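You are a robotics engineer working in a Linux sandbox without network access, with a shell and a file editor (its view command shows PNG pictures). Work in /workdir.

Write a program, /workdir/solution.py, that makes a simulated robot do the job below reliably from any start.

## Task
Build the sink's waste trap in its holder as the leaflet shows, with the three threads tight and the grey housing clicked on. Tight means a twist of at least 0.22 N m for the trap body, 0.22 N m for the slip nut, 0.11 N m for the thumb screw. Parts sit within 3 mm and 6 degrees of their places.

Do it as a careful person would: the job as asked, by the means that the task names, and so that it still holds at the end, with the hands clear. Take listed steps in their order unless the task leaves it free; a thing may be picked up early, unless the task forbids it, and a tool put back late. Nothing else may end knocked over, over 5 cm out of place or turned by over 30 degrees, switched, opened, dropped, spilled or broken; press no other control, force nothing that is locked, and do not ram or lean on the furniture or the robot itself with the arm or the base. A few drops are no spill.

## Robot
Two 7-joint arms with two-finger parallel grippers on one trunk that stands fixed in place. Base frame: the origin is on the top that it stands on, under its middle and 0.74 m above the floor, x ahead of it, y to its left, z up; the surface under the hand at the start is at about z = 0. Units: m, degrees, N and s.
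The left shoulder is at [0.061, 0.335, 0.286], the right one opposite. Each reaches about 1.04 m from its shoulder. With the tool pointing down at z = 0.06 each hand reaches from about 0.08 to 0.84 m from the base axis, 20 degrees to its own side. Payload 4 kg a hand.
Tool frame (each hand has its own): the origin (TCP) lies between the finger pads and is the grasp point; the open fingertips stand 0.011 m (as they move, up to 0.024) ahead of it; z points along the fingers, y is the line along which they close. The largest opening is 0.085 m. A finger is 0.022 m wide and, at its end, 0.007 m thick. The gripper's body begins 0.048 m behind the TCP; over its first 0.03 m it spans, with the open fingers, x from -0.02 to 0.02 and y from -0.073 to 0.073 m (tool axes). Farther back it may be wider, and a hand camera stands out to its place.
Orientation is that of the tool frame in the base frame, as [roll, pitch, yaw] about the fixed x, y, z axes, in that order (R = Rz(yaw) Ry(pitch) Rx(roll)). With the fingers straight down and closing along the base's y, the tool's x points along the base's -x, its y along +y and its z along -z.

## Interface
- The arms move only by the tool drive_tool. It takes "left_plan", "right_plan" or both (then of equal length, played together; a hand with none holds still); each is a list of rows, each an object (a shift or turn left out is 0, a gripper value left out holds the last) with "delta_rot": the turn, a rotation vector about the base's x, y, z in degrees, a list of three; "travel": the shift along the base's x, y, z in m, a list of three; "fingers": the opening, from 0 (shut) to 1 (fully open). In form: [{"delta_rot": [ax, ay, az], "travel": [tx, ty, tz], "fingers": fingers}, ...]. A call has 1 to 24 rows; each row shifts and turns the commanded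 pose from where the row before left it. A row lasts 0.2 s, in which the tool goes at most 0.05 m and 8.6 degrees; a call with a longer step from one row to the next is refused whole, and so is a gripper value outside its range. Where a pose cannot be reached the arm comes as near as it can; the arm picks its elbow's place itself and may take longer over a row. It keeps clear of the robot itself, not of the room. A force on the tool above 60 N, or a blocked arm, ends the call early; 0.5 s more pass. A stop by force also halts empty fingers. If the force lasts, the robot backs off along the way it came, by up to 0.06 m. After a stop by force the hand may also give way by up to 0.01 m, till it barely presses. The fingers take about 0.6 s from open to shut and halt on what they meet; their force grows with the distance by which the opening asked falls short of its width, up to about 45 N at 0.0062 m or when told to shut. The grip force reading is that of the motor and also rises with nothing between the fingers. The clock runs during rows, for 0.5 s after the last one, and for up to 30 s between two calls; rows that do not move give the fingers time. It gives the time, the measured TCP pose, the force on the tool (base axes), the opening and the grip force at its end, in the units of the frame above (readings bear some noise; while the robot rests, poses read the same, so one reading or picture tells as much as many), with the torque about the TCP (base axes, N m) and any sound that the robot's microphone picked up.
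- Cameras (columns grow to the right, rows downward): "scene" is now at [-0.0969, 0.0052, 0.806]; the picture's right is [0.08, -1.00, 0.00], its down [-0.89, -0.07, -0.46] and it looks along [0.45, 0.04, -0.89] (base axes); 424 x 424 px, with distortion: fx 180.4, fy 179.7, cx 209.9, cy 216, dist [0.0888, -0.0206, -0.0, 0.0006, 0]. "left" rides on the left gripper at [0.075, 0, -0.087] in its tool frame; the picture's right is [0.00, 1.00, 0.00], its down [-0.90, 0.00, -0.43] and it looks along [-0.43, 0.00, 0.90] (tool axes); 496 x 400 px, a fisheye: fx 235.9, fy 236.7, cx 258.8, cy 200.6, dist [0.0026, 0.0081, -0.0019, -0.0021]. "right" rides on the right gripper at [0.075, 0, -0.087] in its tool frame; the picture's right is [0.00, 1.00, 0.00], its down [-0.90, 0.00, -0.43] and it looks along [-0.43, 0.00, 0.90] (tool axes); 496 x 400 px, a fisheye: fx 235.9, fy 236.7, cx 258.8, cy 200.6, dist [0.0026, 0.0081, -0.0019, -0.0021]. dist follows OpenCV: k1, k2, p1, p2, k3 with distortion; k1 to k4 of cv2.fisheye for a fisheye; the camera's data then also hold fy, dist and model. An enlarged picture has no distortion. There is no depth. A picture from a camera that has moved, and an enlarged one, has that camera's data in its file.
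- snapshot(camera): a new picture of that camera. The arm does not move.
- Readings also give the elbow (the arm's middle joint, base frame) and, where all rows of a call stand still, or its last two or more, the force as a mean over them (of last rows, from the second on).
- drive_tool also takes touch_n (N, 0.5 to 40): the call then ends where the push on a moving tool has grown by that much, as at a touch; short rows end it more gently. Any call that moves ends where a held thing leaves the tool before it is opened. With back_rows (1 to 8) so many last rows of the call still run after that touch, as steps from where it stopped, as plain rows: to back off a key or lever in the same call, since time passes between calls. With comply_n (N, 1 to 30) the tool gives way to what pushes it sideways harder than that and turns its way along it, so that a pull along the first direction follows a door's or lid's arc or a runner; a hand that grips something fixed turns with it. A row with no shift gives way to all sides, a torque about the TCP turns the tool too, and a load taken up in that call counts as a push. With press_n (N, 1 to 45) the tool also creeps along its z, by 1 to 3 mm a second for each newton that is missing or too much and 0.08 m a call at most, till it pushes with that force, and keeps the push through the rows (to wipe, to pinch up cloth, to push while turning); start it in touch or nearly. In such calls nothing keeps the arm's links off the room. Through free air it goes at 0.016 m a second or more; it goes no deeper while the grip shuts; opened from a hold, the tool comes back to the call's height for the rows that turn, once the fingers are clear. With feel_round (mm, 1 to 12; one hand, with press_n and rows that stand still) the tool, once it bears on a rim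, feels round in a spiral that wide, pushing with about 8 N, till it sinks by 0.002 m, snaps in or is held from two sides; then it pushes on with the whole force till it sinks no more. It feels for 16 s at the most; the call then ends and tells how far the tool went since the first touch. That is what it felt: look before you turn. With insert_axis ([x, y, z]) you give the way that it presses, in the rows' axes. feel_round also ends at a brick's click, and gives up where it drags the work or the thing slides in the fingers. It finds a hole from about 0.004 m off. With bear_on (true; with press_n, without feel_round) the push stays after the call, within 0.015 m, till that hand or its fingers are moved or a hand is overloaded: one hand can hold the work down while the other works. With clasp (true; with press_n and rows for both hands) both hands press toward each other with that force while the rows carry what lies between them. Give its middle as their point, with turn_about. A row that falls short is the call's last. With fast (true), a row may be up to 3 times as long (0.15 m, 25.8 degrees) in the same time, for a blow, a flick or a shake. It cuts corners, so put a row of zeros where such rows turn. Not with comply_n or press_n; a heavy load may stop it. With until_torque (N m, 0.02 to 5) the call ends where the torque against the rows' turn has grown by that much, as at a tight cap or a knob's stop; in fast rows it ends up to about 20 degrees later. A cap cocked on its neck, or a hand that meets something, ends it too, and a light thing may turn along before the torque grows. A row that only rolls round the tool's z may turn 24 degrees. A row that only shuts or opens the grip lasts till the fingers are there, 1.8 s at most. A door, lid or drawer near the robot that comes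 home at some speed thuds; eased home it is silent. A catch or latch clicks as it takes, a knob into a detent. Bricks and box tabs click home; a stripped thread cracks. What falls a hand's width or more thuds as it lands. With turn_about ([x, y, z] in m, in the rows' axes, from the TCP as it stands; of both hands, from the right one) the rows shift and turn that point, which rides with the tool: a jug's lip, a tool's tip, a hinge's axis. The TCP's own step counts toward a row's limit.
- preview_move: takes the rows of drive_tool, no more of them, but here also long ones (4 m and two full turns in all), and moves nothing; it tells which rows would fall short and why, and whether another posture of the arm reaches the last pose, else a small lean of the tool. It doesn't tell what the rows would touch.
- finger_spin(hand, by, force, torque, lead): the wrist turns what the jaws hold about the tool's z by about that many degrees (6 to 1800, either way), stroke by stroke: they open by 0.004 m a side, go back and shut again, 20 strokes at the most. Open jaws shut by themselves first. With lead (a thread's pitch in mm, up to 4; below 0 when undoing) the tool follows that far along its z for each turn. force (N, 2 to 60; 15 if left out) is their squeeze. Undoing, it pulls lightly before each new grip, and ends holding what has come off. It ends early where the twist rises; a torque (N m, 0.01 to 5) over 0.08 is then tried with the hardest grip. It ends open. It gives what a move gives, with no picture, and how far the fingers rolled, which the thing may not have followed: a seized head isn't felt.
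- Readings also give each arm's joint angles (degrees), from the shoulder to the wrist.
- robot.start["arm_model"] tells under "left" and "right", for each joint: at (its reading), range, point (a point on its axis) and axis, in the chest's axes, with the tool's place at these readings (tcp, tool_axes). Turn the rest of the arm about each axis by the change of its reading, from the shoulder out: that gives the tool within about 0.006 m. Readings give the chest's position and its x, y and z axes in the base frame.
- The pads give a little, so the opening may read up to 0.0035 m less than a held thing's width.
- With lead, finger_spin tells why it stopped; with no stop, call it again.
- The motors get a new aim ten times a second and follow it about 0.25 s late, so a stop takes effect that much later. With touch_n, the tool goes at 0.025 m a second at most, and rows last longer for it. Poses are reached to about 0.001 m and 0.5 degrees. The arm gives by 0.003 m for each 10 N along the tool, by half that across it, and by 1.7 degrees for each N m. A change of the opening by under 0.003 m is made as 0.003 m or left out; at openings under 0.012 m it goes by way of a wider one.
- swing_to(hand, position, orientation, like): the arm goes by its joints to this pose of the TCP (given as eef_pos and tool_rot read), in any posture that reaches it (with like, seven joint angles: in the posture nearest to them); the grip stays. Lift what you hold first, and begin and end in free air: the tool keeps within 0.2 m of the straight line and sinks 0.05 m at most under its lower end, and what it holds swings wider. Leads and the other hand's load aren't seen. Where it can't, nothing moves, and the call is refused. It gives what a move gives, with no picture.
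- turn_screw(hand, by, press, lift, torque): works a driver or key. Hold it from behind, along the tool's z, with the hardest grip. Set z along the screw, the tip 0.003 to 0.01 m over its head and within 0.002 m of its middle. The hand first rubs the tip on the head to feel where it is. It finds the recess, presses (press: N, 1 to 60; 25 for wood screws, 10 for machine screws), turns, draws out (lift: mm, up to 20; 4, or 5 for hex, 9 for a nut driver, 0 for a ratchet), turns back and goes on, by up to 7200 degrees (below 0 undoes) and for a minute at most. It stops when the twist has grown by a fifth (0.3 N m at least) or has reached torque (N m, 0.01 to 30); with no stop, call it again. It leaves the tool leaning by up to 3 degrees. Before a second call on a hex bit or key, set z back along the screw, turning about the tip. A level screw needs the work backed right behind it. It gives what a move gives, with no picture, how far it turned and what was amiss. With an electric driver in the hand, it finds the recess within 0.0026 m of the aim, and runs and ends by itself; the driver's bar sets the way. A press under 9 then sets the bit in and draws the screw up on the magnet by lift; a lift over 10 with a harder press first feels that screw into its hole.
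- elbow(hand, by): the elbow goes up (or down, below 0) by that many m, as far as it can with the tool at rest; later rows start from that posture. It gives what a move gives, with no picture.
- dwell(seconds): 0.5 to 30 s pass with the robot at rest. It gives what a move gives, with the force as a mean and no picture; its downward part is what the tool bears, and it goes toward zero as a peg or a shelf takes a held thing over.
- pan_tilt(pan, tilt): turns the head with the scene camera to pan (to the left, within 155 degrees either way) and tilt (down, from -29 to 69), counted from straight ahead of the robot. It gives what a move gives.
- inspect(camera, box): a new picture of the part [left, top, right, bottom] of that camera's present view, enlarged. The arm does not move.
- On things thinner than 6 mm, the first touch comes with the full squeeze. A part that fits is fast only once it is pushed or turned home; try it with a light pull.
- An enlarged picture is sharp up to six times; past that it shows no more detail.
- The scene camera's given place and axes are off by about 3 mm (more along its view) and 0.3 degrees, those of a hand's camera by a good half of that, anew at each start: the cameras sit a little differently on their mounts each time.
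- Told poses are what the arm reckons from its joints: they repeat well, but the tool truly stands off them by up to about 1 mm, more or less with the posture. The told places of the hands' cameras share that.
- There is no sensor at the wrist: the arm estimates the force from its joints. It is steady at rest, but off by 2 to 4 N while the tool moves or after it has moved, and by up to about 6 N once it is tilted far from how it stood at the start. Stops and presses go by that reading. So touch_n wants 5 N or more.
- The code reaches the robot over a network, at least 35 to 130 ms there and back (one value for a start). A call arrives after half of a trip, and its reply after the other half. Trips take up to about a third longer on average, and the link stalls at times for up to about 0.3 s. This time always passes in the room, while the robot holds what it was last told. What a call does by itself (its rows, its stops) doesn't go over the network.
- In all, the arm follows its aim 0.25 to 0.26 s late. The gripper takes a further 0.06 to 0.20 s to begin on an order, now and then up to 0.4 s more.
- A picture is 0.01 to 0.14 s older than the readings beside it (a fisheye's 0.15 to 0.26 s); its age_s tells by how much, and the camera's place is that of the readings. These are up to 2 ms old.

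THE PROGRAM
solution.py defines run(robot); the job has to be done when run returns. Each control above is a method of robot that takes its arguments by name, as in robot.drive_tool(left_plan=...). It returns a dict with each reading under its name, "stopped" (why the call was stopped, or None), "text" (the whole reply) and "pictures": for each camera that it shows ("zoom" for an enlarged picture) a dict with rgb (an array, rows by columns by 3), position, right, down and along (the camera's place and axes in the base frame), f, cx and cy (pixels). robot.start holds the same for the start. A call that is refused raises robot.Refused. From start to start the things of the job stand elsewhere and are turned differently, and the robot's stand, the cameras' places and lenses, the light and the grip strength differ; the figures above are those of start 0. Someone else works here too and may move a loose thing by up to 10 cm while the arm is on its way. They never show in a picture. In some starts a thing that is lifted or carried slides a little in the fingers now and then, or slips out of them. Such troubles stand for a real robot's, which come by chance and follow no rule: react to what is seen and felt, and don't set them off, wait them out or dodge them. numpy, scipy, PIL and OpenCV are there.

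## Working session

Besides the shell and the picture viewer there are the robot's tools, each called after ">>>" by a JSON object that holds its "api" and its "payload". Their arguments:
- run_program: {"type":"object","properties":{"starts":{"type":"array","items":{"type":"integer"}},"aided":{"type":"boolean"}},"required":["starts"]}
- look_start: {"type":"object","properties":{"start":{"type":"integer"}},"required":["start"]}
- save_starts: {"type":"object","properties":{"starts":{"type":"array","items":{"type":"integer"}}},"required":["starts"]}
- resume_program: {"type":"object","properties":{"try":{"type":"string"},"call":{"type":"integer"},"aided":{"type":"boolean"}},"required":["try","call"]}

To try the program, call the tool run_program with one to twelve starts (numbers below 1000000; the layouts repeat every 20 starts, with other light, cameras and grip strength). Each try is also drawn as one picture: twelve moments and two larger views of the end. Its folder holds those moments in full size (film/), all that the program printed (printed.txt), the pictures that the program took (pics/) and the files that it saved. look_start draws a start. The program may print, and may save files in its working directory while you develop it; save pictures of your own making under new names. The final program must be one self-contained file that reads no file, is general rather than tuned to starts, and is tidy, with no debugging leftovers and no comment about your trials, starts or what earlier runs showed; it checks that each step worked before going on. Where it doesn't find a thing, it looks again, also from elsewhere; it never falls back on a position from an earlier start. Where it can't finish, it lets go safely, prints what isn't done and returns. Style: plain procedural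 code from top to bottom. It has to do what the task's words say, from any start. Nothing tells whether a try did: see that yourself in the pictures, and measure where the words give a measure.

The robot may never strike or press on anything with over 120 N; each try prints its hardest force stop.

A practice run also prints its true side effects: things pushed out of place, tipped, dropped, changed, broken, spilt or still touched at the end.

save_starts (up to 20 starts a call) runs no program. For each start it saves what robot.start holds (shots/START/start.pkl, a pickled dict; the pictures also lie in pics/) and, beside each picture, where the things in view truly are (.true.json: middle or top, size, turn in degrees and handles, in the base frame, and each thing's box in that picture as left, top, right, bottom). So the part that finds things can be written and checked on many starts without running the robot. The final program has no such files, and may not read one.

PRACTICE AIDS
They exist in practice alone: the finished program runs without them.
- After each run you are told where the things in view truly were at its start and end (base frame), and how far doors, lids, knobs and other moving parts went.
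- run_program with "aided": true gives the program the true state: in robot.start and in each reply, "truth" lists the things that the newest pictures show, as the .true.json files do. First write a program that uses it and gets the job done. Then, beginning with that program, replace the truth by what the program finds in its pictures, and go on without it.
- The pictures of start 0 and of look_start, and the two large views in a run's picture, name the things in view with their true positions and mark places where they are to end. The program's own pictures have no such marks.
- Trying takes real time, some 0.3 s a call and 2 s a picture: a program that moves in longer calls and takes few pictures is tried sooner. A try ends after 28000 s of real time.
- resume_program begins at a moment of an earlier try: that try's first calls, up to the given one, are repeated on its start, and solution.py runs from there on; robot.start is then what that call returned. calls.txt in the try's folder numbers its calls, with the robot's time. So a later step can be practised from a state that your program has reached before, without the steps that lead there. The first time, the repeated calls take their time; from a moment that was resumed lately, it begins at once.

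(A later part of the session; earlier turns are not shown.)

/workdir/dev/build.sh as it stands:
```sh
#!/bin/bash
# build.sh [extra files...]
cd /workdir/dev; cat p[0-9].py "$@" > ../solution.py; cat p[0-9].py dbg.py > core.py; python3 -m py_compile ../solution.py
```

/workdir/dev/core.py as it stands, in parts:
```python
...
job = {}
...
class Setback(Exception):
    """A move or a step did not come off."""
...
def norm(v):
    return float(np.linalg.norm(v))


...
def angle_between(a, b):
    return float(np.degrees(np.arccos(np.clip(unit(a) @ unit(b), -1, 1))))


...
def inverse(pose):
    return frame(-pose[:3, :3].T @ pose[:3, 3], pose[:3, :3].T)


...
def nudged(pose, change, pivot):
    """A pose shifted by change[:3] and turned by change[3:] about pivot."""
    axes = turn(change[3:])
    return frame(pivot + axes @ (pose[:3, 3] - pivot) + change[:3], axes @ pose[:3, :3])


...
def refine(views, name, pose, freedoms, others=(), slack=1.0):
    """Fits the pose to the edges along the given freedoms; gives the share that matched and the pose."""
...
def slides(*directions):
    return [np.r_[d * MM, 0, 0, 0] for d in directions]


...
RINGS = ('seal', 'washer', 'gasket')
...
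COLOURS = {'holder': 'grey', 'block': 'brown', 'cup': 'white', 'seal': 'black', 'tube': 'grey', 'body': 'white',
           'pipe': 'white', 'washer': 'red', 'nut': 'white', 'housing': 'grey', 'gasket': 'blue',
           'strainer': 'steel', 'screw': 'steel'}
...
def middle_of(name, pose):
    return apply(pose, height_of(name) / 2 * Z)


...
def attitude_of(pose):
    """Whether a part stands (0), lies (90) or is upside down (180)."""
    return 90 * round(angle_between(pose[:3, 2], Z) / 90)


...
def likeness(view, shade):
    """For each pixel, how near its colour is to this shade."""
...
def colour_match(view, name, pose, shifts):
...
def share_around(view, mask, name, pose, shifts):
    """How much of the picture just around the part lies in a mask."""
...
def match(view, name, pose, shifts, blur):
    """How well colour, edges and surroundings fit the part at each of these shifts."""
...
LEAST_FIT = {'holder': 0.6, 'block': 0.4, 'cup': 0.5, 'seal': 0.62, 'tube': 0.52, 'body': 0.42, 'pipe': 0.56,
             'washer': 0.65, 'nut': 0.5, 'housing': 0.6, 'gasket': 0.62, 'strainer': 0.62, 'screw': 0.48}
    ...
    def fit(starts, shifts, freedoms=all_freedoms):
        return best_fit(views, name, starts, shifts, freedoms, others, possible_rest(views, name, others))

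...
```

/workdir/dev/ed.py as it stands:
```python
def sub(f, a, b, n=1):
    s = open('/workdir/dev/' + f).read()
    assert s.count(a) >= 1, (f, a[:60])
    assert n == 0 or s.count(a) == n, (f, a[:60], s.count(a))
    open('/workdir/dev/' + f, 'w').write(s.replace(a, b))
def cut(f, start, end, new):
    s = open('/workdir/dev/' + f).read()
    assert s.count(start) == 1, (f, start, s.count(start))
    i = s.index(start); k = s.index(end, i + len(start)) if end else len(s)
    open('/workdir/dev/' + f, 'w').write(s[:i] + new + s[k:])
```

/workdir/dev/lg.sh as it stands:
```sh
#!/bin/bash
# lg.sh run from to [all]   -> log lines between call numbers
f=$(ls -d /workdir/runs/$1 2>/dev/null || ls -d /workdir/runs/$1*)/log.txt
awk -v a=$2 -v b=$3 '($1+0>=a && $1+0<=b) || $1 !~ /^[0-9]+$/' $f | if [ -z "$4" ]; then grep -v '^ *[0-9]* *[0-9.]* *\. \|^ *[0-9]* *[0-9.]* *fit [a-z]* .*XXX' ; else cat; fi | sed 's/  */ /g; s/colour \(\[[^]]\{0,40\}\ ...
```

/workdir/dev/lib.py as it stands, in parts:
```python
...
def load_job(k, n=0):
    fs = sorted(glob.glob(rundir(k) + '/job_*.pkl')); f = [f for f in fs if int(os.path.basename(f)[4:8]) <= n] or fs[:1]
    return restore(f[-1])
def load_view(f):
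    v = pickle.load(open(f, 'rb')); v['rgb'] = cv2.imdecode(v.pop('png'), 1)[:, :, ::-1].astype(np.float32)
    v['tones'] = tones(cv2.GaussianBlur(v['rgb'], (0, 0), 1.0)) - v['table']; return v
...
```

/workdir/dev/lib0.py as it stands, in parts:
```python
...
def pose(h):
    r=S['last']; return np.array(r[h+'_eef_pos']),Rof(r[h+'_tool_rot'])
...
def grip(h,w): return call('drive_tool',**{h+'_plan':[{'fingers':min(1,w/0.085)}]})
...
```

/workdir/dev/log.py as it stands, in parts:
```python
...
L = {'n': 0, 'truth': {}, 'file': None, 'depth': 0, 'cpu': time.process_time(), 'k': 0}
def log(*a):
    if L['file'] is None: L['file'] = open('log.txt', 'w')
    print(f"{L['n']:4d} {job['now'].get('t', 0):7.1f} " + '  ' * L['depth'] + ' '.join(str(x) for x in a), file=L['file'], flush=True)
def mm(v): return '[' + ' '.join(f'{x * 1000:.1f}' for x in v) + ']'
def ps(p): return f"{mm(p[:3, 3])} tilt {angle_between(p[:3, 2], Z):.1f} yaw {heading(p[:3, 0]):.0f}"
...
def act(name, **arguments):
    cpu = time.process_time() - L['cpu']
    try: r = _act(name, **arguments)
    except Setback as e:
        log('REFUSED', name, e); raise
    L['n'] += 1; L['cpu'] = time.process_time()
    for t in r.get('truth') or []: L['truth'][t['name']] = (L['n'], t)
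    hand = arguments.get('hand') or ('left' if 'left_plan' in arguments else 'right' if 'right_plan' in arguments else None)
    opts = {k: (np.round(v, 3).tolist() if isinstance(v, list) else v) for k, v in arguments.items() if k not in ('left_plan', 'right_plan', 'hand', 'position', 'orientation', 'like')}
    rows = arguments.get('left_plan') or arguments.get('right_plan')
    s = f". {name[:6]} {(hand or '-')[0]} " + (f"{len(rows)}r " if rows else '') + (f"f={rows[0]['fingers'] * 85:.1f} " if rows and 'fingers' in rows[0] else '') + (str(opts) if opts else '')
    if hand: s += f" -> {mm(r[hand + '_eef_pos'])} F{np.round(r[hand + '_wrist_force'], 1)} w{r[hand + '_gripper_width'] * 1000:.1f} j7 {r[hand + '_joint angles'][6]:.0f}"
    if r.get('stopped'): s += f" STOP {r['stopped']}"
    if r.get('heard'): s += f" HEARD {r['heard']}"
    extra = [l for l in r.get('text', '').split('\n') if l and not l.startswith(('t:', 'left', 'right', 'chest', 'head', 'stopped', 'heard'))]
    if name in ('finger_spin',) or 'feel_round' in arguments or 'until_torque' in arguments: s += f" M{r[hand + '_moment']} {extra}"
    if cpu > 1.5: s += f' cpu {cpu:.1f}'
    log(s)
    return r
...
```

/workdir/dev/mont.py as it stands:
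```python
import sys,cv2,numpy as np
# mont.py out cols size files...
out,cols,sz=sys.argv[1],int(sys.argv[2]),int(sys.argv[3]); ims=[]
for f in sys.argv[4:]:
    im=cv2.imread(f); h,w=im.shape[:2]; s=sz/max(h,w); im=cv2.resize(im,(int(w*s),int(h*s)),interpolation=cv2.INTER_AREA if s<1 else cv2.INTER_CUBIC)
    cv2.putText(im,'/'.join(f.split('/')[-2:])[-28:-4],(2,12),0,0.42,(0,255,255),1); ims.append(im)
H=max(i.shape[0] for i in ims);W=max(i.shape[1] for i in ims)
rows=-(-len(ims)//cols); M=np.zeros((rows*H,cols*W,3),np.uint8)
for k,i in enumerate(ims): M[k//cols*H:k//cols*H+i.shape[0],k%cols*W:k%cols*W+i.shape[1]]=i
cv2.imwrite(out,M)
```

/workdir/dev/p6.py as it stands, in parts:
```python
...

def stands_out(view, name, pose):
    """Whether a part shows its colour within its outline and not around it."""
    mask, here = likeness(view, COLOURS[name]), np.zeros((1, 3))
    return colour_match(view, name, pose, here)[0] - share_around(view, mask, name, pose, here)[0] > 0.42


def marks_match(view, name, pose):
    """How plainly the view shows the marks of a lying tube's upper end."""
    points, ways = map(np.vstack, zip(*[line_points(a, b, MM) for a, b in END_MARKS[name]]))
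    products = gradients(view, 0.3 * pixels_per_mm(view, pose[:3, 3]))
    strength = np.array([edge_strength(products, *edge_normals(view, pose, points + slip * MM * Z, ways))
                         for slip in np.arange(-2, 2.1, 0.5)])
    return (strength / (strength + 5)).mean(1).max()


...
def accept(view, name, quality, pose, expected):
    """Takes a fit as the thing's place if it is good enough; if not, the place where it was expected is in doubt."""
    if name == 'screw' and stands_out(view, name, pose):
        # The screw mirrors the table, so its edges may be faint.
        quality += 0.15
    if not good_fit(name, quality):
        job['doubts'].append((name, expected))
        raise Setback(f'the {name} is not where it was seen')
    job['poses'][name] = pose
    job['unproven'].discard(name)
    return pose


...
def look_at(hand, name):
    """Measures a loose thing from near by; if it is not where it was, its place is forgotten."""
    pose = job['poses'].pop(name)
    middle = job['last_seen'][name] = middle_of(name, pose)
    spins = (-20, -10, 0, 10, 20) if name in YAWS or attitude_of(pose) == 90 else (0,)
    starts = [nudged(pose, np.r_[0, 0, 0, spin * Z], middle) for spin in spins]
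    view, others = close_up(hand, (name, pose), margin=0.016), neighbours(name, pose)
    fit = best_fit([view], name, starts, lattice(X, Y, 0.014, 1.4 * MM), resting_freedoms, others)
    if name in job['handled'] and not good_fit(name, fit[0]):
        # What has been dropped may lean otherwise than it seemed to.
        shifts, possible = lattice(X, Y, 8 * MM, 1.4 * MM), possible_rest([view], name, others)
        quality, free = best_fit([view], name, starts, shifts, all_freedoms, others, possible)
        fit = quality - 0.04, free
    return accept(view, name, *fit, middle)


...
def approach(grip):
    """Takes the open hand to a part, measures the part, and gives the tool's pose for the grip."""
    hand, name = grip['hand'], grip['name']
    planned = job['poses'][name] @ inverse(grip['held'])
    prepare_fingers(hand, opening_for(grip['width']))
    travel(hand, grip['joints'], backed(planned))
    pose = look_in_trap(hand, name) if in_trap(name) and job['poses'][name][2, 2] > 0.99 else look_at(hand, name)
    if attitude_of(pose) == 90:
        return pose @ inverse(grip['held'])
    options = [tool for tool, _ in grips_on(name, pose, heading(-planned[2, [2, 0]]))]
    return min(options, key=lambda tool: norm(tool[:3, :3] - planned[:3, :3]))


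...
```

>>> {"api": "run_program", "payload": {"starts": [127,122], "aided": true}}

```text
start 127: the program ran to its end; ended at 1429 s after 502 calls; force stops 0; side effects: none; picture: runs/070_start127/film.png
truly, at the start (base frame, m): trap cup middle [0.244, 0.009, 0.031], turned 47.0 degrees; cup seal middle [0.29, 0.271, 0.011], turned -101.0 degrees; dip tube middle [0.475, 0.157, 0.03], turned 108.0 degrees; inlet pipe middle [0.229, 0.097, 0.048], turned 114.0 degrees; pipe washer middle [0.373, 0.254, 0.012], turned -101.0 degrees; waste gasket middle [0.457, 0.237, 0.011], turned -101.0 degrees; waste strainer middle [0.158, 0.426, 0.006], turned 103.0 degrees; trap body middle [0.415, -0.035, 0.025], turned 66.0 degrees; slip nut middle [0.383, 0.392, 0.012], turned -174.0 degrees; waste housing middle [0.178, 0.294, 0.023], turned 179.0 degrees; thumb screw middle [0.2, 0.152, 0.01], turned 7.0 degrees; seal rest middle [0.373, 0.254, 0.005], turned -101.0 degrees; soap grate middle [0.378, -0.155, 0.007], turned -86.0 degrees; trap leaflet middle [0.622, 0.21, 0.133], turned -90.0 degrees; screw block middle [0.288, 0.465, 0.011], turned -90.0 degrees; black pump head middle [0.264, -0.16, 0.009], turned -90.0 degrees
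truly, at the end (base frame, m): trap cup middle [0.244, 0.009, 0.031], turned 47.0 degrees; cup seal middle [0.29, 0.271, 0.011], turned -101.0 degrees; dip tube middle [0.475, 0.157, 0.03], turned 108.0 degrees; inlet pipe middle [0.229, 0.097, 0.048], turned 114.0 degrees; pipe washer middle [0.373, 0.254, 0.012], turned -101.0 degrees; waste gasket middle [0.457, 0.237, 0.011], turned -101.0 degrees; waste strainer middle [0.158, 0.426, 0.006], turned 103.0 degrees; trap body middle [0.415, -0.035, 0.025], turned 66.0 degrees; slip nut middle [0.4, 0.446, 0.025], turned 19.0 degrees; waste housing middle [0.178, 0.294, 0.023], turned 179.0 degrees; thumb screw middle [0.287, 0.466, 0.027], turned -120.0 degrees; screw block middle [0.287, 0.465, 0.011], turned -90.0 degrees; seal rest middle [0.373, 0.254, 0.005], turned -101.0 degrees; long pump tube middle [0.408, -0.764, 0.07], turned -90.0 degrees; short pump tube middle [0.408, -0.816, 0.085], turned -90.0 degrees; pump block middle [0.408, -0.79, 0.047], turned -90.0 degrees
Setback: no hand can get at the nut.
Setback: the nut is not where it was seen.

start 122: the program ran to its end; ended at 547 s after 241 calls; force stops 0; side effects: none; picture: runs/070_start122/film.png
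truly, at the start (base frame, m): trap cup middle [0.188, -0.227, 0.031], turned -132.0 degrees; cup seal middle [0.19, 0.081, 0.011], turned -87.0 degrees; dip tube middle [0.232, -0.087, 0.03], turned 144.0 degrees; inlet pipe middle [0.294, 0.009, 0.048], turned 30.0 degrees; pipe washer middle [0.275, 0.085, 0.012], turned -87.0 degrees; waste gasket middle [0.36, 0.089, 0.011], turned -87.0 degrees; waste strainer middle [0.447, 0.244, 0.006], turned 4.0 degrees; trap body middle [0.34, -0.188, 0.025], turned 154.0 degrees; slip nut middle [0.454, -0.047, 0.012], turned 138.0 degrees; waste housing middle [0.106, 0.205, 0.023], turned -27.0 degrees; thumb screw middle [0.348, 0.325, 0.01], turned 74.0 degrees; trap leaflet middle [0.622, 0.01, 0.133], turned -90.0 degrees; screw block middle [0.288, 0.265, 0.011], turned -90.0 degrees; seal rest middle [0.275, 0.085, 0.005], turned -87.0 degrees; soap grate middle [0.378, -0.355, 0.007], turned -86.0 degrees; black pump head middle [0.264, -0.36, 0.009], turned -90.0 degrees
truly, at the end (base frame, m): trap cup middle [0.188, -0.227, 0.031], turned -132.0 degrees; cup seal middle [0.19, 0.081, 0.011], turned -87.0 degrees; dip tube middle [0.232, -0.087, 0.03], turned 144.0 degrees; inlet pipe middle [0.294, 0.009, 0.048], turned 30.0 degrees; pipe washer middle [0.275, 0.085, 0.012], turned -87.0 degrees; waste gasket middle [0.36, 0.089, 0.011], turned -87.0 degrees; waste strainer middle [0.447, 0.244, 0.006], turned 4.0 degrees; trap body middle [0.34, -0.188, 0.025], turned 154.0 degrees; slip nut middle [0.25, 0.491, 0.012], turned 64.0 degrees; waste housing middle [0.106, 0.205, 0.023], turned -27.0 degrees; thumb screw middle [0.289, 0.266, 0.027], turned -178.0 degrees; screw block middle [0.289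, 0.266, 0.011], turned -90.0 degrees; seal rest middle [0.275, 0.085, 0.005], turned -87.0 degrees; bamboo tray middle [0.308, 0.75, 0.018], turned -90.0 degrees; trap leaflet middle [0.622, 0.01, 0.133], turned -90.0 degrees
```

```bash
cd /workdir/dev; for s in 127 122; do W=170 ./lg.sh 070_start$s 58 400 | grep -v 'fit[12] .*q=0\.[0-3]\| < \|> look_at' | cut -c1-150 | awk '{k=$1" "$3" "$4} k!=l; {l=k}'; done
```

```text
 65 168.6 fit1 nut q=0.63 [383.1 392.1 -0.0] tilt 0.0 yaw 0 | TRUE [383.0 392.0 12.0] tilt 0 yaw -174.0 z [0.0 24.0] err [0.1 0.1 0.1]
 75 184.6 REFUSED swing_to swing_to was refused: it found no way there; nothing moved
 85 207.6 > let_go left
 87 211.2 > study nut 
 95 234.0 fit2 nut q=0.67 [417.0 435.3 24.1] tilt 179.8 yaw -180 | TRUE [416.0 435.0 12.0] tilt 180 yaw -16.0 z [0.0 24.0] err [1.0 0.3 0.0]
 95 234.0 FLIPPED [417.0 435.3 24.1] tilt 179.8 yaw -180
 95 234.0 > pick_up nut left lean 180 w 50.0 room 25.0
 99 251.5 fit1 nut q=0.69 [417.0 435.4 24.1] tilt 179.8 yaw -180 | TRUE [416.0 435.0 12.0] tilt 180 yaw -16.0 z [0.0 24.0] err [1.0 0.4 0.0]
 104 260.8 > put_down left
 107 267.6 held nut q=0.61 [410.4 429.4 65.6] tilt 177.9 yaw -87 moved [0.6 -0.6 0.8] | TRUE [410.0 430.0 53.0] tilt 180 yaw 77.0 z [40.0 65.0] err [0
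 113 278.5 > let_go left
 116 282.2 fit1 nut q=0.66 [409.6 430.7 24.2] tilt 180.0 yaw -87 
 116 282.2 SHIFTED [409.6 430.7 24.2] tilt 180.0 yaw -87
 116 282.2 > regrip nut
 116 282.2 > pick_up nut left lean 135 w 50.0 room 20.8
 121 300.9 fit1 nut q=0.73 [409.5 430.2 24.2] tilt 180.0 yaw -87 
 128 313.0 > put_down left
 134 330.1 held nut q=0.73 [414.2 439.6 65.1] tilt 89.4 yaw -166 moved [0.9 0.8 -0.1] | TRUE [410.0 451.0 65.0] tilt 90 yaw 18.0 z [32.0 99.0] err [0.
 140 341.4 > let_go left
 142 345.0 > study nut 
 148 358.2 fit2 nut q=0.46 [405.0 434.1 26.7] tilt 88.7 yaw 116 | TRUE [400.0 446.0 25.0] tilt 90 yaw 19.0 z [-1.0 52.0] err [1.0 -0.4 1.9]
 148 358.2 > look_where_left nut
 148 358.2 > search nut
 148 358.2 > look_down 
 152 371.2 found nut [396.6 456.9 25.1] tilt 90.0 yaw -70
 152 371.2 missing []
 152 371.2 > study nut 
 158 379.2 fit2 nut q=0.46 [404.9 434.1 26.5] tilt 88.8 yaw 121 | TRUE [400.0 446.0 25.0] tilt 90 yaw 19.0 z [-1.0 52.0] err [0.9 -0.5 1.8]
 158 379.2 > study nut 
 164 395.5 fit2 nut q=0.45 [404.7 434.1 26.1] tilt 88.7 yaw 106 | TRUE [400.0 446.0 25.0] tilt 90 yaw 19.0 z [-1.0 52.0] err [0.6 -0.5 1.3]
 164 395.5 > study nut 
 170 410.8 fit2 nut q=0.47 [404.7 434.1 26.4] tilt 88.8 yaw 106 | TRUE [400.0 446.0 25.0] tilt 90 yaw 19.0 z [-1.0 52.0] err [0.7 -0.5 1.6]
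 170 410.8 > survey 
 181 428.9 missing ['nut']
 181 428.9 > study nut 
 188 469.1 > study nut 
 194 483.0 > look_down 
 199 507.1 missing ['nut']
 199 507.1 > study nut 
 202 515.1 > study nut 
 208 534.5 > look_down 
 213 557.2 missing ['nut']
 213 557.2 > study nut 
 219 567.3 > study nut 
 225 582.8 > study block 
 231 612.6 fit2 block q=0.67 [287.7 465.5 -1.1] tilt 2.6 yaw 0 | TRUE [288.0 465.0 11.0] tilt 0 yaw -90.0 z [0.0 22.0] err [0.2 0.4 -1.1]
 231 612.6 > study body 
 239 634.8 fit2 body q=0.54 [370.4 -33.6 27.5] tilt 89.3 yaw 66 | TRUE [415.0 -35.0 25.0] tilt 90 yaw 66.0 z [-12.0 62.0] err [-7.2 -15.3 3.0]
 239 634.8 > study cup 
 248 662.7 fit2 cup q=0.70 [244.3 8.6 0.6] tilt 0.4 yaw 0 | TRUE [244.0 9.0 31.0] tilt 0 yaw 47.0 z [0.0 62.0] err [0.5 -0.3 0.6]
 248 662.7 > study housing 
 255 698.7 fit2 housing q=0.62 [179.2 293.9 0.5] tilt 0.1 yaw 0 | TRUE [178.0 294.0 23.0] tilt 0 yaw 179.0 z [0.0 46.0] err [1.2 -0.2 0.5]
 255 698.7 > study pipe 
 261 707.5 fit2 pipe q=0.79 [229.9 97.0 0.3] tilt 0.0 yaw -0 | TRUE [229.0 97.0 48.0] tilt 0 yaw 114.0 z [0.0 96.0] err [0.9 0.0 0.3]
 261 707.5 > study screw 
 267 714.3 fit2 screw q=0.47 [221.1 154.8 9.6] tilt 90.4 yaw 14 | TRUE [200.0 152.0 10.0] tilt 90 yaw 7.0 z [0.0 20.0] err [0.8 0.4 -0.5]
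 267 714.3 > study strainer 
 273 740.2 fit2 strainer q=0.62 [158.9 426.2 -0.4] tilt 0.4 yaw -0 | TRUE [158.0 426.0 6.0] tilt 0 yaw 103.0 z [0.0 12.0] err [0.8 0.2 -0.3]
 273 740.2 > study tube 
 280 756.2 fit2 tube q=0.72 [475.4 156.6 0.4] tilt 0.2 yaw 0 | TRUE [475.0 157.0 30.0] tilt 0 yaw 108.0 z [0.0 60.0] err [0.4 -0.3 0.4]
 280 756.2 > look_down 
 284 760.8 missing ['nut']
 284 760.8 > study nut 
 290 774.5 > study nut 
 296 788.7 > look_down 
 303 819.5 missing ['nut']
 303 819.5 > study nut 
 312 846.6 > study nut 
 318 861.7 > look_down 
 324 888.0 missing ['nut']
 324 888.0 > study nut 
 333 926.2 > study nut 
 342 961.5 > look_down 
 350 990.2 missing ['nut']
 350 990.2 > study nut 
 356 1000.7 > study nut 
 359 1025.7 > look_down 
 365 1048.2 missing ['nut']
 365 1048.2 > study nut 
 374 1072.2 > study nut 
 380 1098.5 fit1 nut q=0.55 [100.8 -363.4 56.8] tilt 91.5 yaw -41 | TRUE [400.0 446.0 25.0] tilt 90 yaw 19.0 z [-1.0 52.0] err [-306.9 -800.1 31.5]
 380 1098.5 > regrip nut
 380 1098.5 > study nut 
 390 1135.7 > look_down 
 396 1157.8 missing ['nut']
 396 1157.8 !! regrip: no hand can get at the nut 
 396 1157.8 > withdraw 
 396 1157.8 > look_where_left nut
 396 1157.8 > search nut
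 396 1157.8 > look_down 
 61 155.0 fit1 nut q=0.71 [454.3 -47.7 0.0] tilt 0.0 yaw 0 | TRUE [454.0 -47.0 12.0] tilt 0 yaw 138.0 z [0.0 24.0] err [0.3 -0.7 0.1]
 76 183.9 > let_go right
 78 187.4 > study nut 
 87 209.1 fit2 nut q=0.41 [396.5 398.0 4.0] tilt 2.2 yaw 3 | TRUE [397.0 398.0 12.0] tilt 180 yaw -106.0 z [0.0 24.0] err [-0.6 0.5 4.1]
 87 209.1 > look_where_left nut
 87 209.1 > search nut
 87 209.1 > look_down 
 91 222.8 found nut [396.9 398.2 24.2] tilt 180.0 yaw 180
 91 222.8 missing []
 91 222.8 > study nut 
 97 230.0 fit2 nut q=0.81 [396.8 397.9 24.5] tilt 179.9 yaw 180 | TRUE [397.0 398.0 12.0] tilt 180 yaw -106.0 z [0.0 24.0] err [-0.2 -0.1 0.4]
 97 230.0 FLIPPED [396.8 397.9 24.5] tilt 179.9 yaw 180
 97 230.0 > pick_up nut left lean 180 w 50.0 room 25.0
 101 248.0 fit1 nut q=0.79 [396.8 397.7 24.5] tilt 179.9 yaw 180 | TRUE [397.0 398.0 12.0] tilt 180 yaw -106.0 z [0.0 24.0] err [-0.2 -0.3 0.4]
 106 257.0 > put_down left
 109 269.3 held nut q=0.70 [389.6 429.5 63.8] tilt 179.5 yaw 75 moved [-0.1 -0.3 -0.4] | TRUE [390.0 430.0 52.0] tilt 180 yaw 150.0 z [40.0 64.0] err 
 113 277.0 > let_go left
 116 280.6 fit1 nut q=0.79 [390.5 429.6 24.2] tilt 180.0 yaw 76 
 116 280.6 SHIFTED [390.5 429.6 24.2] tilt 180.0 yaw 76
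 116 280.6 > regrip nut
 116 280.6 > pick_up nut left lean 135 w 50.0 room 20.8
 121 301.2 fit1 nut q=0.81 [390.9 429.4 24.2] tilt 180.0 yaw 76 
 128 313.0 > put_down left
 132 326.7 held nut q=0.82 [377.6 440.9 64.9] tilt 90.2 yaw 47 moved [-1.2 -0.9 0.3] | TRUE [369.0 450.0 65.0] tilt 90 yaw -135.0 z [31.0 99.0] err [-
 138 337.3 > let_go left
 140 340.9 > study nut 
 146 353.3 fit2 nut q=0.55 [380.0 441.1 25.8] tilt 89.8 yaw 136 | TRUE [372.0 450.0 25.0] tilt 90 yaw -135.0 z [-8.0 59.0] err [-0.6 -0.4 0.8]
 146 353.3 > regrip nut
 146 353.3 > pick_up nut left lean 45 w 50.0 room 15.9
 151 380.3 fit1 nut q=0.68 [380.3 440.9 25.8] tilt 89.7 yaw 50 | TRUE [372.0 450.0 25.0] tilt 90 yaw -135.0 z [-8.0 59.0] err [-0.3 -0.6 0.8]
 156 389.6 > put_down left
 160 402.4 held nut q=0.71 [249.5 489.5 39.7] tilt 0.1 yaw -60 moved [-0.3 -0.6 0.2] | TRUE [250.0 490.0 52.0] tilt 0 yaw 94.0 z [40.0 64.0] err [-0.5
 165 411.4 > let_go left
 168 414.9 fit1 nut q=0.77 [250.0 489.1 -0.3] tilt 0.0 yaw -60 | TRUE [250.0 490.0 12.0] tilt 0 yaw 94.0 z [0.0 24.0] err [-0.0 -0.9 -0.2]
 168 414.9 > pick_up nut left lean 15 w 50.0 room 23.7
 172 420.7 fit1 nut q=0.78 [249.6 489.4 -0.3] tilt 0.0 yaw -60 | TRUE [250.0 490.0 12.0] tilt 0 yaw 94.0 z [0.0 24.0] err [-0.4 -0.6 -0.2]
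 178 430.9 FETCHED nut
 178 430.9 > put_down left
 181 433.6 held nut q=0.77 [249.7 488.9 39.7] tilt 0.3 yaw -90 moved [0.1 -1.0 0.2] | TRUE [250.0 489.0 52.0] tilt 0 yaw 64.0 z [40.0 64.0] err [-0.2 
 183 438.9 > let_go left
 186 442.4 fit1 nut q=0.77 [249.7 490.2 -0.3] tilt 0.0 yaw -90 | TRUE [250.0 491.0 12.0] tilt 0 yaw 64.0 z [0.0 24.0] err [-0.3 -0.8 -0.2]
 186 442.4 > regrip screw
 186 442.4 > pick_up screw right lean 55 w 20.2 room 15.8
 193 458.5 fit1 screw q=0.65 [353.7 343.9 10.1] tilt 90.0 yaw -106 | TRUE [348.0 325.0 10.0] tilt 90 yaw 74.0 z [0.0 20.0] err [0.2 -0.9 0.1]
 198 467.8 > put_down right
 202 479.0 held screw q=0.70 [288.4 264.1 55.7] tilt 1.4 yaw 150 moved [-0.9 0.5 -0.4] | TRUE [289.0 264.0 77.0] tilt 0 yaw -28.0 z [56.0 97.0] err [-
 203 479.0 fit1 block q=0.68 [289.5 263.3 0.0] tilt 0.0 yaw 0 | TRUE [288.0 265.0 11.0] tilt 0 yaw -90.0 z [0.0 22.0] err [1.5 -1.7 0.0]
 210 490.5 > let_go right
 213 494.0 fit1 screw q=0.72 [289.5 265.3 6.0] tilt 0.0 yaw 150 | TRUE [289.0 266.0 27.0] tilt 0 yaw -28.0 z [6.0 47.0] err [0.5 -0.7 -0.5]
 213 494.0 > pick_up screw right lean 0 w 20.2 room 11.4
 217 506.1 fit1 screw q=0.73 [289.2 265.5 6.0] tilt 0.0 yaw 150 | TRUE [289.0 266.0 27.0] tilt 0 yaw -28.0 z [6.0 47.0] err [0.2 -0.5 -0.5]
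 227 522.0 FETCHED screw
 227 522.0 > put_down right
 230 531.5 held screw q=0.81 [290.4 263.0 54.6] tilt 0.3 yaw -0 moved [1.0 -0.5 -1.1] | TRUE [291.0 264.0 76.0] tilt 0 yaw -178.0 z [56.0 97.0] err [-
 231 531.5 fit1 block q=0.80 [288.6 265.3 0.0] tilt 0.0 yaw 0 | TRUE [288.0 266.0 11.0] tilt 0 yaw -90.0 z [0.0 22.0] err [0.6 -0.7 0.0]
 238 542.9 > let_go right
 241 546.6 fit1 screw q=0.74 [289.5 265.7 6.0] tilt 0.0 yaw -0 | TRUE [289.0 266.0 27.0] tilt 0 yaw -178.0 z [6.0 47.0] err [0.5 -0.3 -0.5]
```

```bash
cd /workdir/runs/; python3 /workdir/dev/mont.py /tmp/m.png 4 420 070_start127/v0148_nut.jpg 070_start127/v0148_nut_b.jpg 070_start122/v0146_nut.jpg 070_start122/v0146_nut_b.jpg 070_start127/v0134_held_nut.jpg 070_start127/v0065_nut.jpg 070_start122/v0151_nut.jpg 070_start127/v0380_nut.jpg
```

```text
(no output)
```

View /tmp/m.png

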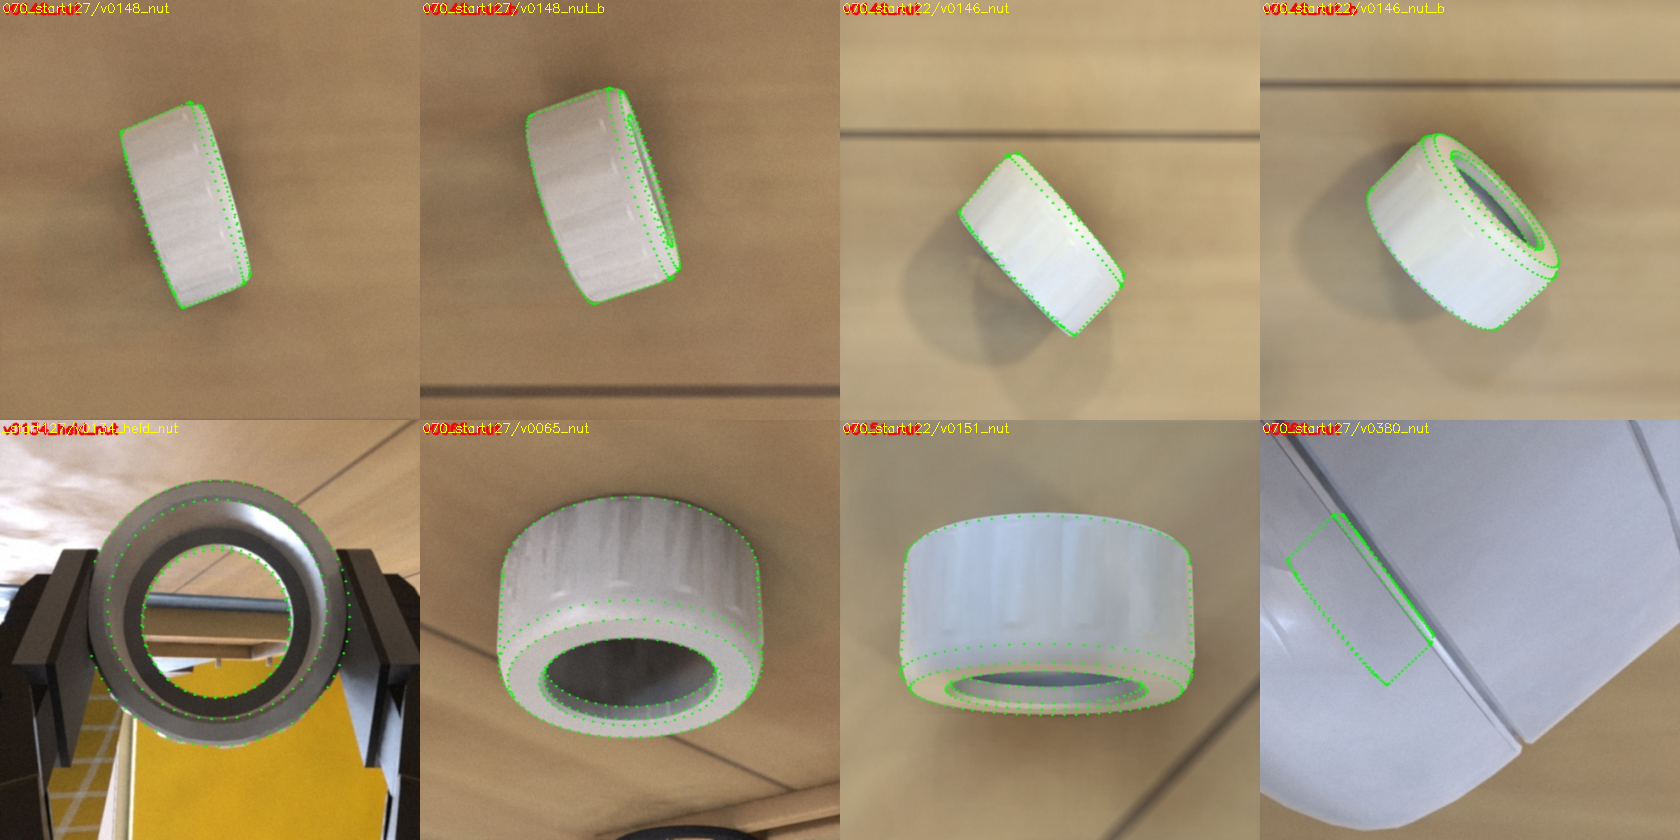

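```bash
cd /workdir/dev; cat > x5.py <<'E'
exec(open('/workdir/dev/lib.py').read())
import collections, re
out=collections.defaultdict(list)
for d in sorted(glob.glob('/workdir/runs/06[1-5]*')+glob.glob('/workdir/runs/070*')+glob.glob('/workdir/runs/05[3-9]*')):
    last={}
    for line in open(d+'/log.txt'):
        m=re.match(r' *(\d+) +\S+ +fit(\d) (\w+) q=(\S+) .*tilt (\S+) yaw \S+ \| TRUE .* tilt (\d+) .* err \[(.*)\]', line)
        if m: last[(int(m[1]),m[3])]=m
    for (n,name),m in last.items():
        if name in RINGS or name in ('block','holder','screw') or not 45<float(m[5])<135 or float(m[4])<0.33: continue
        f=f'{d}/v{n:04d}_{name}.pkl'
        if not os.path.exists(f): continue
        v=load_view(f); pose=v['items'][0][1]
        err=norm(np.array(m[7].split(),float)); good=err<(25 if name=='body' else 4) and abs(float(m[5])-int(m[6]))<20
        here=np.zeros((1,3)); c=colour_match(v,name,pose,here)[0]; a=share_around(v,likeness(v,COLOURS[name]),name,pose,here)[0]
        out[name,good].append((float(m[4]),round(float(c-a),2)))
for k in sorted(out):
    print(k, LEAST_FIT[k[0]], len(out[k]), sorted(out[k], reverse=not k[1])[:16])
E
OMP_NUM_THREADS=1 timeout 550 python3 x5.py
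```

```text
('body', True) 0.42 86 [(0.44, 0.53), (0.45, 0.45), (0.48, 0.81), (0.48, 0.82), (0.49, 0.55), (0.5, 0.56), (0.51, 0.53), (0.51, 0.65), (0.51, 0.74), (0.52, 0.52), (0.52, 0.57), (0.52, 0.7), (0.53, 0.46), (0.53, 0.5), (0.53, 0.75), (0.54, 0.54)]
('cup', False) 0.5 1 [(0.37, 0.15)]
('cup', True) 0.5 12 [(0.54, 0.53), (0.56, 0.82), (0.58, 0.32), (0.59, 0.49), (0.59, 0.55), (0.6, 0.66), (0.62, 0.75), (0.62, 0.78), (0.64, 0.6), (0.64, 0.7), (0.66, 0.71), (0.72, 0.66)]
('housing', False) 0.6 6 [(0.56, 0.39), (0.49, 0.46), (0.41, 0.23), (0.4, 0.13), (0.39, 0.04), (0.37, 0.41)]
('housing', True) 0.6 29 [(0.52, 0.6), (0.53, 0.59), (0.53, 0.59), (0.53, 0.61), (0.57, 0.74), (0.6, 0.72), (0.62, 0.52), (0.62, 0.58), (0.62, 0.72), (0.63, 0.38), (0.63, 0.64), (0.66, 0.16), (0.66, 0.35), (0.66, 0.59), (0.67, 0.3), (0.67, 0.58)]
('nut', False) 0.5 10 [(0.55, 0.05), (0.54, 0.27), (0.47, 0.64), (0.46, 0.65), (0.46, 0.56), (0.4, 0.1), (0.35, -0.0), (0.35, -0.09), (0.34, 0.04), (0.34, -0.02)]
('nut', True) 0.5 7 [(0.44, 0.68), (0.46, 0.74), (0.47, 0.7), (0.54, 0.76), (0.55, 0.81), (0.55, 0.84), (0.68, 0.58)]
('pipe', True) 0.56 2 [(0.76, 0.33), (0.85, 0.47)]
```

```bash
cd /workdir/runs; grep -H -E 'fit[12] nut q=0\.(4[4-9]|5[0-9]).* tilt (8[0-9]|9[0-9]|1[0-2][0-9]|[5-7][0-9])\.' 06[1-5]*/log.txt 070*/log.txt 05[3-9]*/log.txt | sed 's/  */ /g; s/log.txt//' | awk '{k=$1" "$2} k!=l; {l=k}' | cut -c1-190
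```

```text
065_start127/:1572 4071.2 fit2 nut q=0.54 [389.3 395.3 25.5] tilt 85.8 yaw 90 | TRUE [389.0 406.0 25.0] tilt 90 yaw 179.0 z [-10.0 60.0] err [0.4 1.4 1.4]
065_start127/:1590 4115.2 fit2 nut q=0.54 [389.3 395.2 26.3] tilt 86.6 yaw 91 | TRUE [389.0 406.0 25.0] tilt 90 yaw 179.0 z [-10.0 60.0] err [0.3 1.3 2.0]
070_start122/: 146 353.3 fit2 nut q=0.55 [380.0 441.1 25.8] tilt 89.8 yaw 136 | TRUE [372.0 450.0 25.0] tilt 90 yaw -135.0 z [-8.0 59.0] err [-0.6 -0.4 0.8]
070_start127/: 148 358.2 fit2 nut q=0.46 [405.0 434.1 26.7] tilt 88.7 yaw 116 | TRUE [400.0 446.0 25.0] tilt 90 yaw 19.0 z [-1.0 52.0] err [1.0 -0.4 1.9]
070_start127/: 158 379.2 fit2 nut q=0.46 [404.9 434.1 26.5] tilt 88.8 yaw 121 | TRUE [400.0 446.0 25.0] tilt 90 yaw 19.0 z [-1.0 52.0] err [0.9 -0.5 1.8]
070_start127/: 164 395.5 fit2 nut q=0.45 [404.7 434.1 26.1] tilt 88.7 yaw 106 | TRUE [400.0 446.0 25.0] tilt 90 yaw 19.0 z [-1.0 52.0] err [0.6 -0.5 1.3]
070_start127/: 170 410.8 fit2 nut q=0.47 [404.7 434.1 26.4] tilt 88.8 yaw 106 | TRUE [400.0 446.0 25.0] tilt 90 yaw 19.0 z [-1.0 52.0] err [0.7 -0.5 1.6]
070_start127/: 380 1098.5 fit1 nut q=0.55 [100.8 -363.4 56.8] tilt 91.5 yaw -41 | TRUE [400.0 446.0 25.0] tilt 90 yaw 19.0 z [-1.0 52.0] err [-306.9 -800.1 31.5]
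070_start127/: 407 1188.8 fit2 nut q=0.46 [404.2 434.3 29.7] tilt 89.6 yaw 98 | TRUE [400.0 446.0 25.0] tilt 90 yaw 19.0 z [-1.0 52.0] err [0.2 -0.3 4.8]
070_start127/: 413 1203.0 fit2 nut q=0.44 [404.9 434.4 26.6] tilt 89.0 yaw 115 | TRUE [400.0 446.0 25.0] tilt 90 yaw 19.0 z [-1.0 52.0] err [0.9 -0.2 1.8]
070_start127/: 433 1273.7 fit2 nut q=0.48 [552.1 34.3 25.3] tilt 89.8 yaw -90 | TRUE [400.0 446.0 25.0] tilt 90 yaw 19.0 z [-1.0 52.0] err [152.0 -423.8 0.4]
```

```bash
cd /workdir/dev; W=200 ./lg.sh 065_start127 1560 1597; cd ../runs/065_start127; ls v15[7-9]*.jpg; python3 /workdir/dev/mont.py /tmp/m.png 4 420 $(ls v15[7-9]*.jpg | head -8)
```

```text
1562 4044.6 > let_go left
1564 4048.2 > study nut 
1572 4071.2 fit2 nut q=0.54 [389.3 395.3 25.5] tilt 85.8 yaw 90 | TRUE [389.0 406.0 25.0] tilt 90 yaw 179.0 z [-10.0 60.0] err [0.4 1.4 1.4]
1572 4071.2 fit2 nut q=0.54 [389.3 395.3 25.5] tilt 85.8 yaw 22 | TRUE [389.0 406.0 25.0] tilt 90 yaw 179.0 z [-10.0 60.0] err [0.4 1.4 1.4]
1572 4071.2 fit2 nut q=0.55 [389.3 395.3 25.5] tilt 85.8 yaw 10 | TRUE [389.0 406.0 25.0] tilt 90 yaw 179.0 z [-10.0 60.0] err [0.4 1.4 1.4]
1572 4071.2 fit2 nut q=0.55 [389.3 395.3 25.5] tilt 85.8 yaw 24 | TRUE [389.0 406.0 25.0] tilt 90 yaw 179.0 z [-10.0 60.0] err [0.4 1.4 1.4]
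1572 4071.2 !! install: the nut could not be taken from above 
1572 4071.2 > withdraw 
1574 4082.9 > install nut
1574 4082.9 > regrip nut
1574 4082.9 > pick_up nut left lean 41 w 50.0 room 20.8
1577 4091.8 > look_at left nut
1578 4091.8 fit1 nut q=0.30 [389.0 397.4 25.5] tilt 85.8 yaw 9 | TRUE [389.0 406.0 25.0] tilt 90 yaw 179.0 z [-10.0 60.0] err [0.4 3.4 1.4]
1578 4091.8 fit1 nut q=0.32 [388.8 396.1 25.1] tilt 91.7 yaw -9 | TRUE [389.0 406.0 25.0] tilt 90 yaw 179.0 z [-10.0 60.0] err [0.7 2.2 -0.3]
1578 4091.8 !! look_at: the nut is not where it was seen 
1578 4091.8 !! pick_up: the nut is not where it was seen 
1578 4091.8 !! regrip: the nut is not where it was seen 
1578 4091.8 !! install: the nut is not where it was seen 
1578 4091.8 > withdraw 
1580 4097.3 > install nut
1580 4097.3 > look_where_left nut
1580 4097.3 > search nut
1580 4097.3 > look_down 
1584 4105.6 missing ['nut']
1584 4105.6 > study nut 
1590 4115.2 fit2 nut q=0.54 [389.3 395.2 26.3] tilt 86.6 yaw 91 | TRUE [389.0 406.0 25.0] tilt 90 yaw 179.0 z [-10.0 60.0] err [0.3 1.3 2.0]
1590 4115.2 fit2 nut q=0.53 [389.3 395.8 26.0] tilt 85.2 yaw 55 | TRUE [389.0 406.0 25.0] tilt 90 yaw 179.0 z [-10.0 60.0] err [0.3 1.8 2.0]
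1590 4115.2 fit2 nut q=0.53 [389.2 395.7 26.0] tilt 85.2 yaw 15 | TRUE [389.0 406.0 25.0] tilt 90 yaw 179.0 z [-10.0 60.0] err [0.2 1.8 2.0]
1590 4115.2 fit2 nut q=0.54 [389.3 395.2 26.3] tilt 86.6 yaw 40 | TRUE [389.0 406.0 25.0] tilt 90 yaw 179.0 z [-10.0 60.0] err [0.3 1.3 2.0]
1590 4115.2 > regrip nut
1590 4115.2 > pick_up nut left lean 42 w 50.0 room 20.4
1593 4132.0 > look_at left nut
1594 4132.0 fit1 nut q=0.27 [389.1 398.5 26.3] tilt 86.6 yaw 88 | TRUE [389.0 406.0 25.0] tilt 90 yaw 179.0 z [-10.0 60.0] err [0.6 4.5 2.0]
1594 4132.0 fit1 nut q=0.32 [389.6 396.2 25.0] tilt 91.9 yaw -92 | TRUE [389.0 406.0 25.0] tilt 90 yaw 179.0 z [-10.0 60.0] err [0.5 2.3 -0.4]
1594 4132.0 !! look_at: the nut is not where it was seen 
1594 4132.0 !! pick_up: the nut is not where it was seen 
1594 4132.0 !! regrip: the nut is not where it was seen 
1594 4132.0 !! install: the nut is not where it was seen 
1594 4132.0 > withdraw 
1596 4137.3 > leave_off 
1597 4139.8 end; real 2979 cpu 675
v1572_nut.jpg
v1572_nut_b.jpg
v1578_nut.jpg
v1590_nut.jpg
v1590_nut_b.jpg
v1594_nut.jpg
```

View /tmp/m.png

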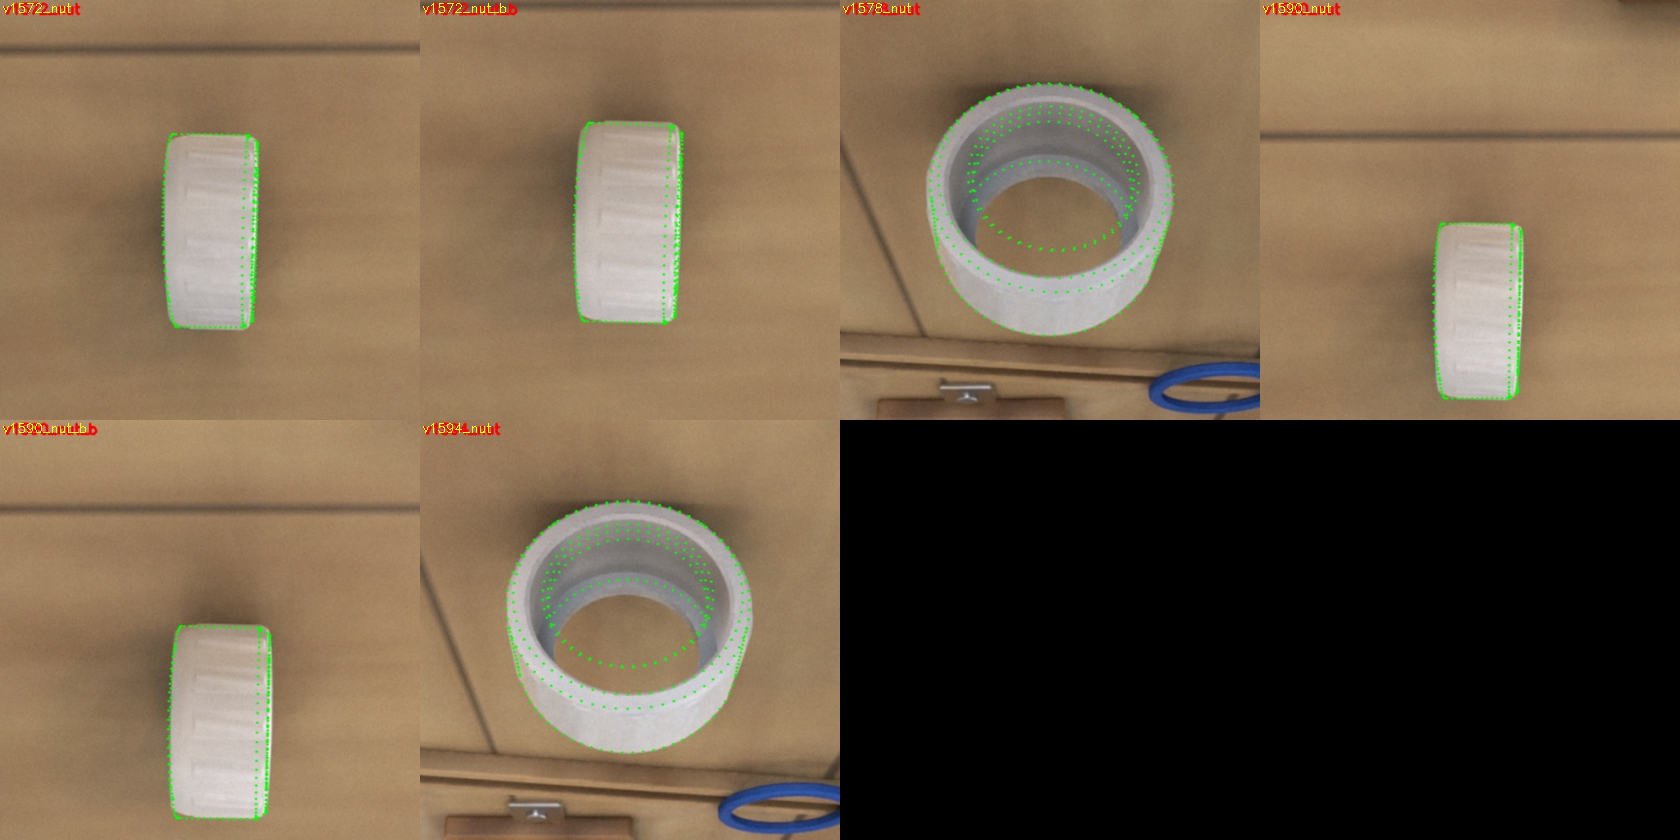

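```bash
cd /workdir/dev; python3 - <<'E'
exec(open('/workdir/dev/ed.py').read())
cut('p6.py', 'def stands_out(view, name, pose):', 'def marks_match', '''def contrast(view, name, pose):
    """How much more a part shows its colour within its outline than around it."""
    mask, here = likeness(view, COLOURS[name]), np.zeros((1, 3))
    return colour_match(view, name, pose, here)[0] - share_around(view, mask, name, pose, here)[0]


''')
sub('p6.py', '''    if name == 'screw' and stands_out(view, name, pose):
        # The screw mirrors the table, so its edges may be faint.
        quality += 0.15
''', '''    if name == 'screw' and contrast(view, name, pose) > 0.42:
        # The screw mirrors the table, so its edges may be faint.
        quality += 0.15
    elif name in ('nut', 'housing') and attitude_of(pose) == 90:
        # From the side these show few of their rims.
        quality += 0.3 * (contrast(view, name, pose) - 0.3)
''')
sub('p6.py', '''    starts = [nudged(pose, np.r_[0, 0, 0, spin * Z], middle) for spin in spins]
    view, others''', '''    if name == 'nut' and attitude_of(pose) == 90:
        # From straight above, its two ends may have been mixed up.
        spins += (170, 180, 190)
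    starts = [nudged(pose, np.r_[0, 0, 0, spin * Z], middle) for spin in spins]
    view, others''')
sub('p6.py', '''    if attitude_of(pose) == 90:
        return pose @ inverse(grip['held'])
''', '''    if angle_between(pose[:3, 2], (planned @ grip['held'])[:3, 2]) > 45:
        raise Setback(f'the {name} lies otherwise than it seemed to')
    if attitude_of(pose) == 90:
        return pose @ inverse(grip['held'])
''')
E
cat > x6.py <<'E'
exec(open('/workdir/dev/lib.py').read())
load_job('065_start127', 1574)
for f in ('065_start127/v1578_nut', '065_start127/v1594_nut', '070_start122/v0151_nut'):
    v = load_view('/workdir/runs/'+f+'.pkl'); job['poses']['nut'] = before = v['items'][0][1]
    close_up = lambda *a, **k: v
    p = look_at('left', 'nut'); print(ps(p), angle_between(p[:3,2], before[:3,2]), refine([v],'nut',p,slides(Z),(),0.5)[0], contrast(v,'nut',p), mm(middle_of('nut',p)-v['truth']['slip nut']['centre']))
E
OMP_NUM_THREADS=1 python3 x6.py
```

```text
[389.9 417.9 25.1] tilt 91.7 yaw 173 175.8423595879764 0.5438849784043128 0.5215369 [0.5 -0.2 -0.3]
[390.2 418.0 25.0] tilt 91.9 yaw 86 175.61323955913005 0.5442923580183704 0.5415667 [0.8 -0.1 -0.4]
[380.3 440.9 25.8] tilt 89.7 yaw 50 0.0007778444892417364 0.6763173570258427 0.58030504 [-0.3 -0.6 0.8]
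```

```bash
cd /workdir/dev; python3 - <<'E'
exec(open('/workdir/dev/ed.py').read())
sub('log.py', '''    cpu = time.process_time() - L['cpu']
''', '''    cpu = time.process_time() - L['cpu']
    if L['n'] > 1250 or time.time() - L.setdefault('t0', time.time()) > 1100: raise RuntimeError('too long')
''')
E
echo 1 > inject.txt; ./build.sh log.py; awk 'length>120' p?.py | wc -l
```

```text
0
```

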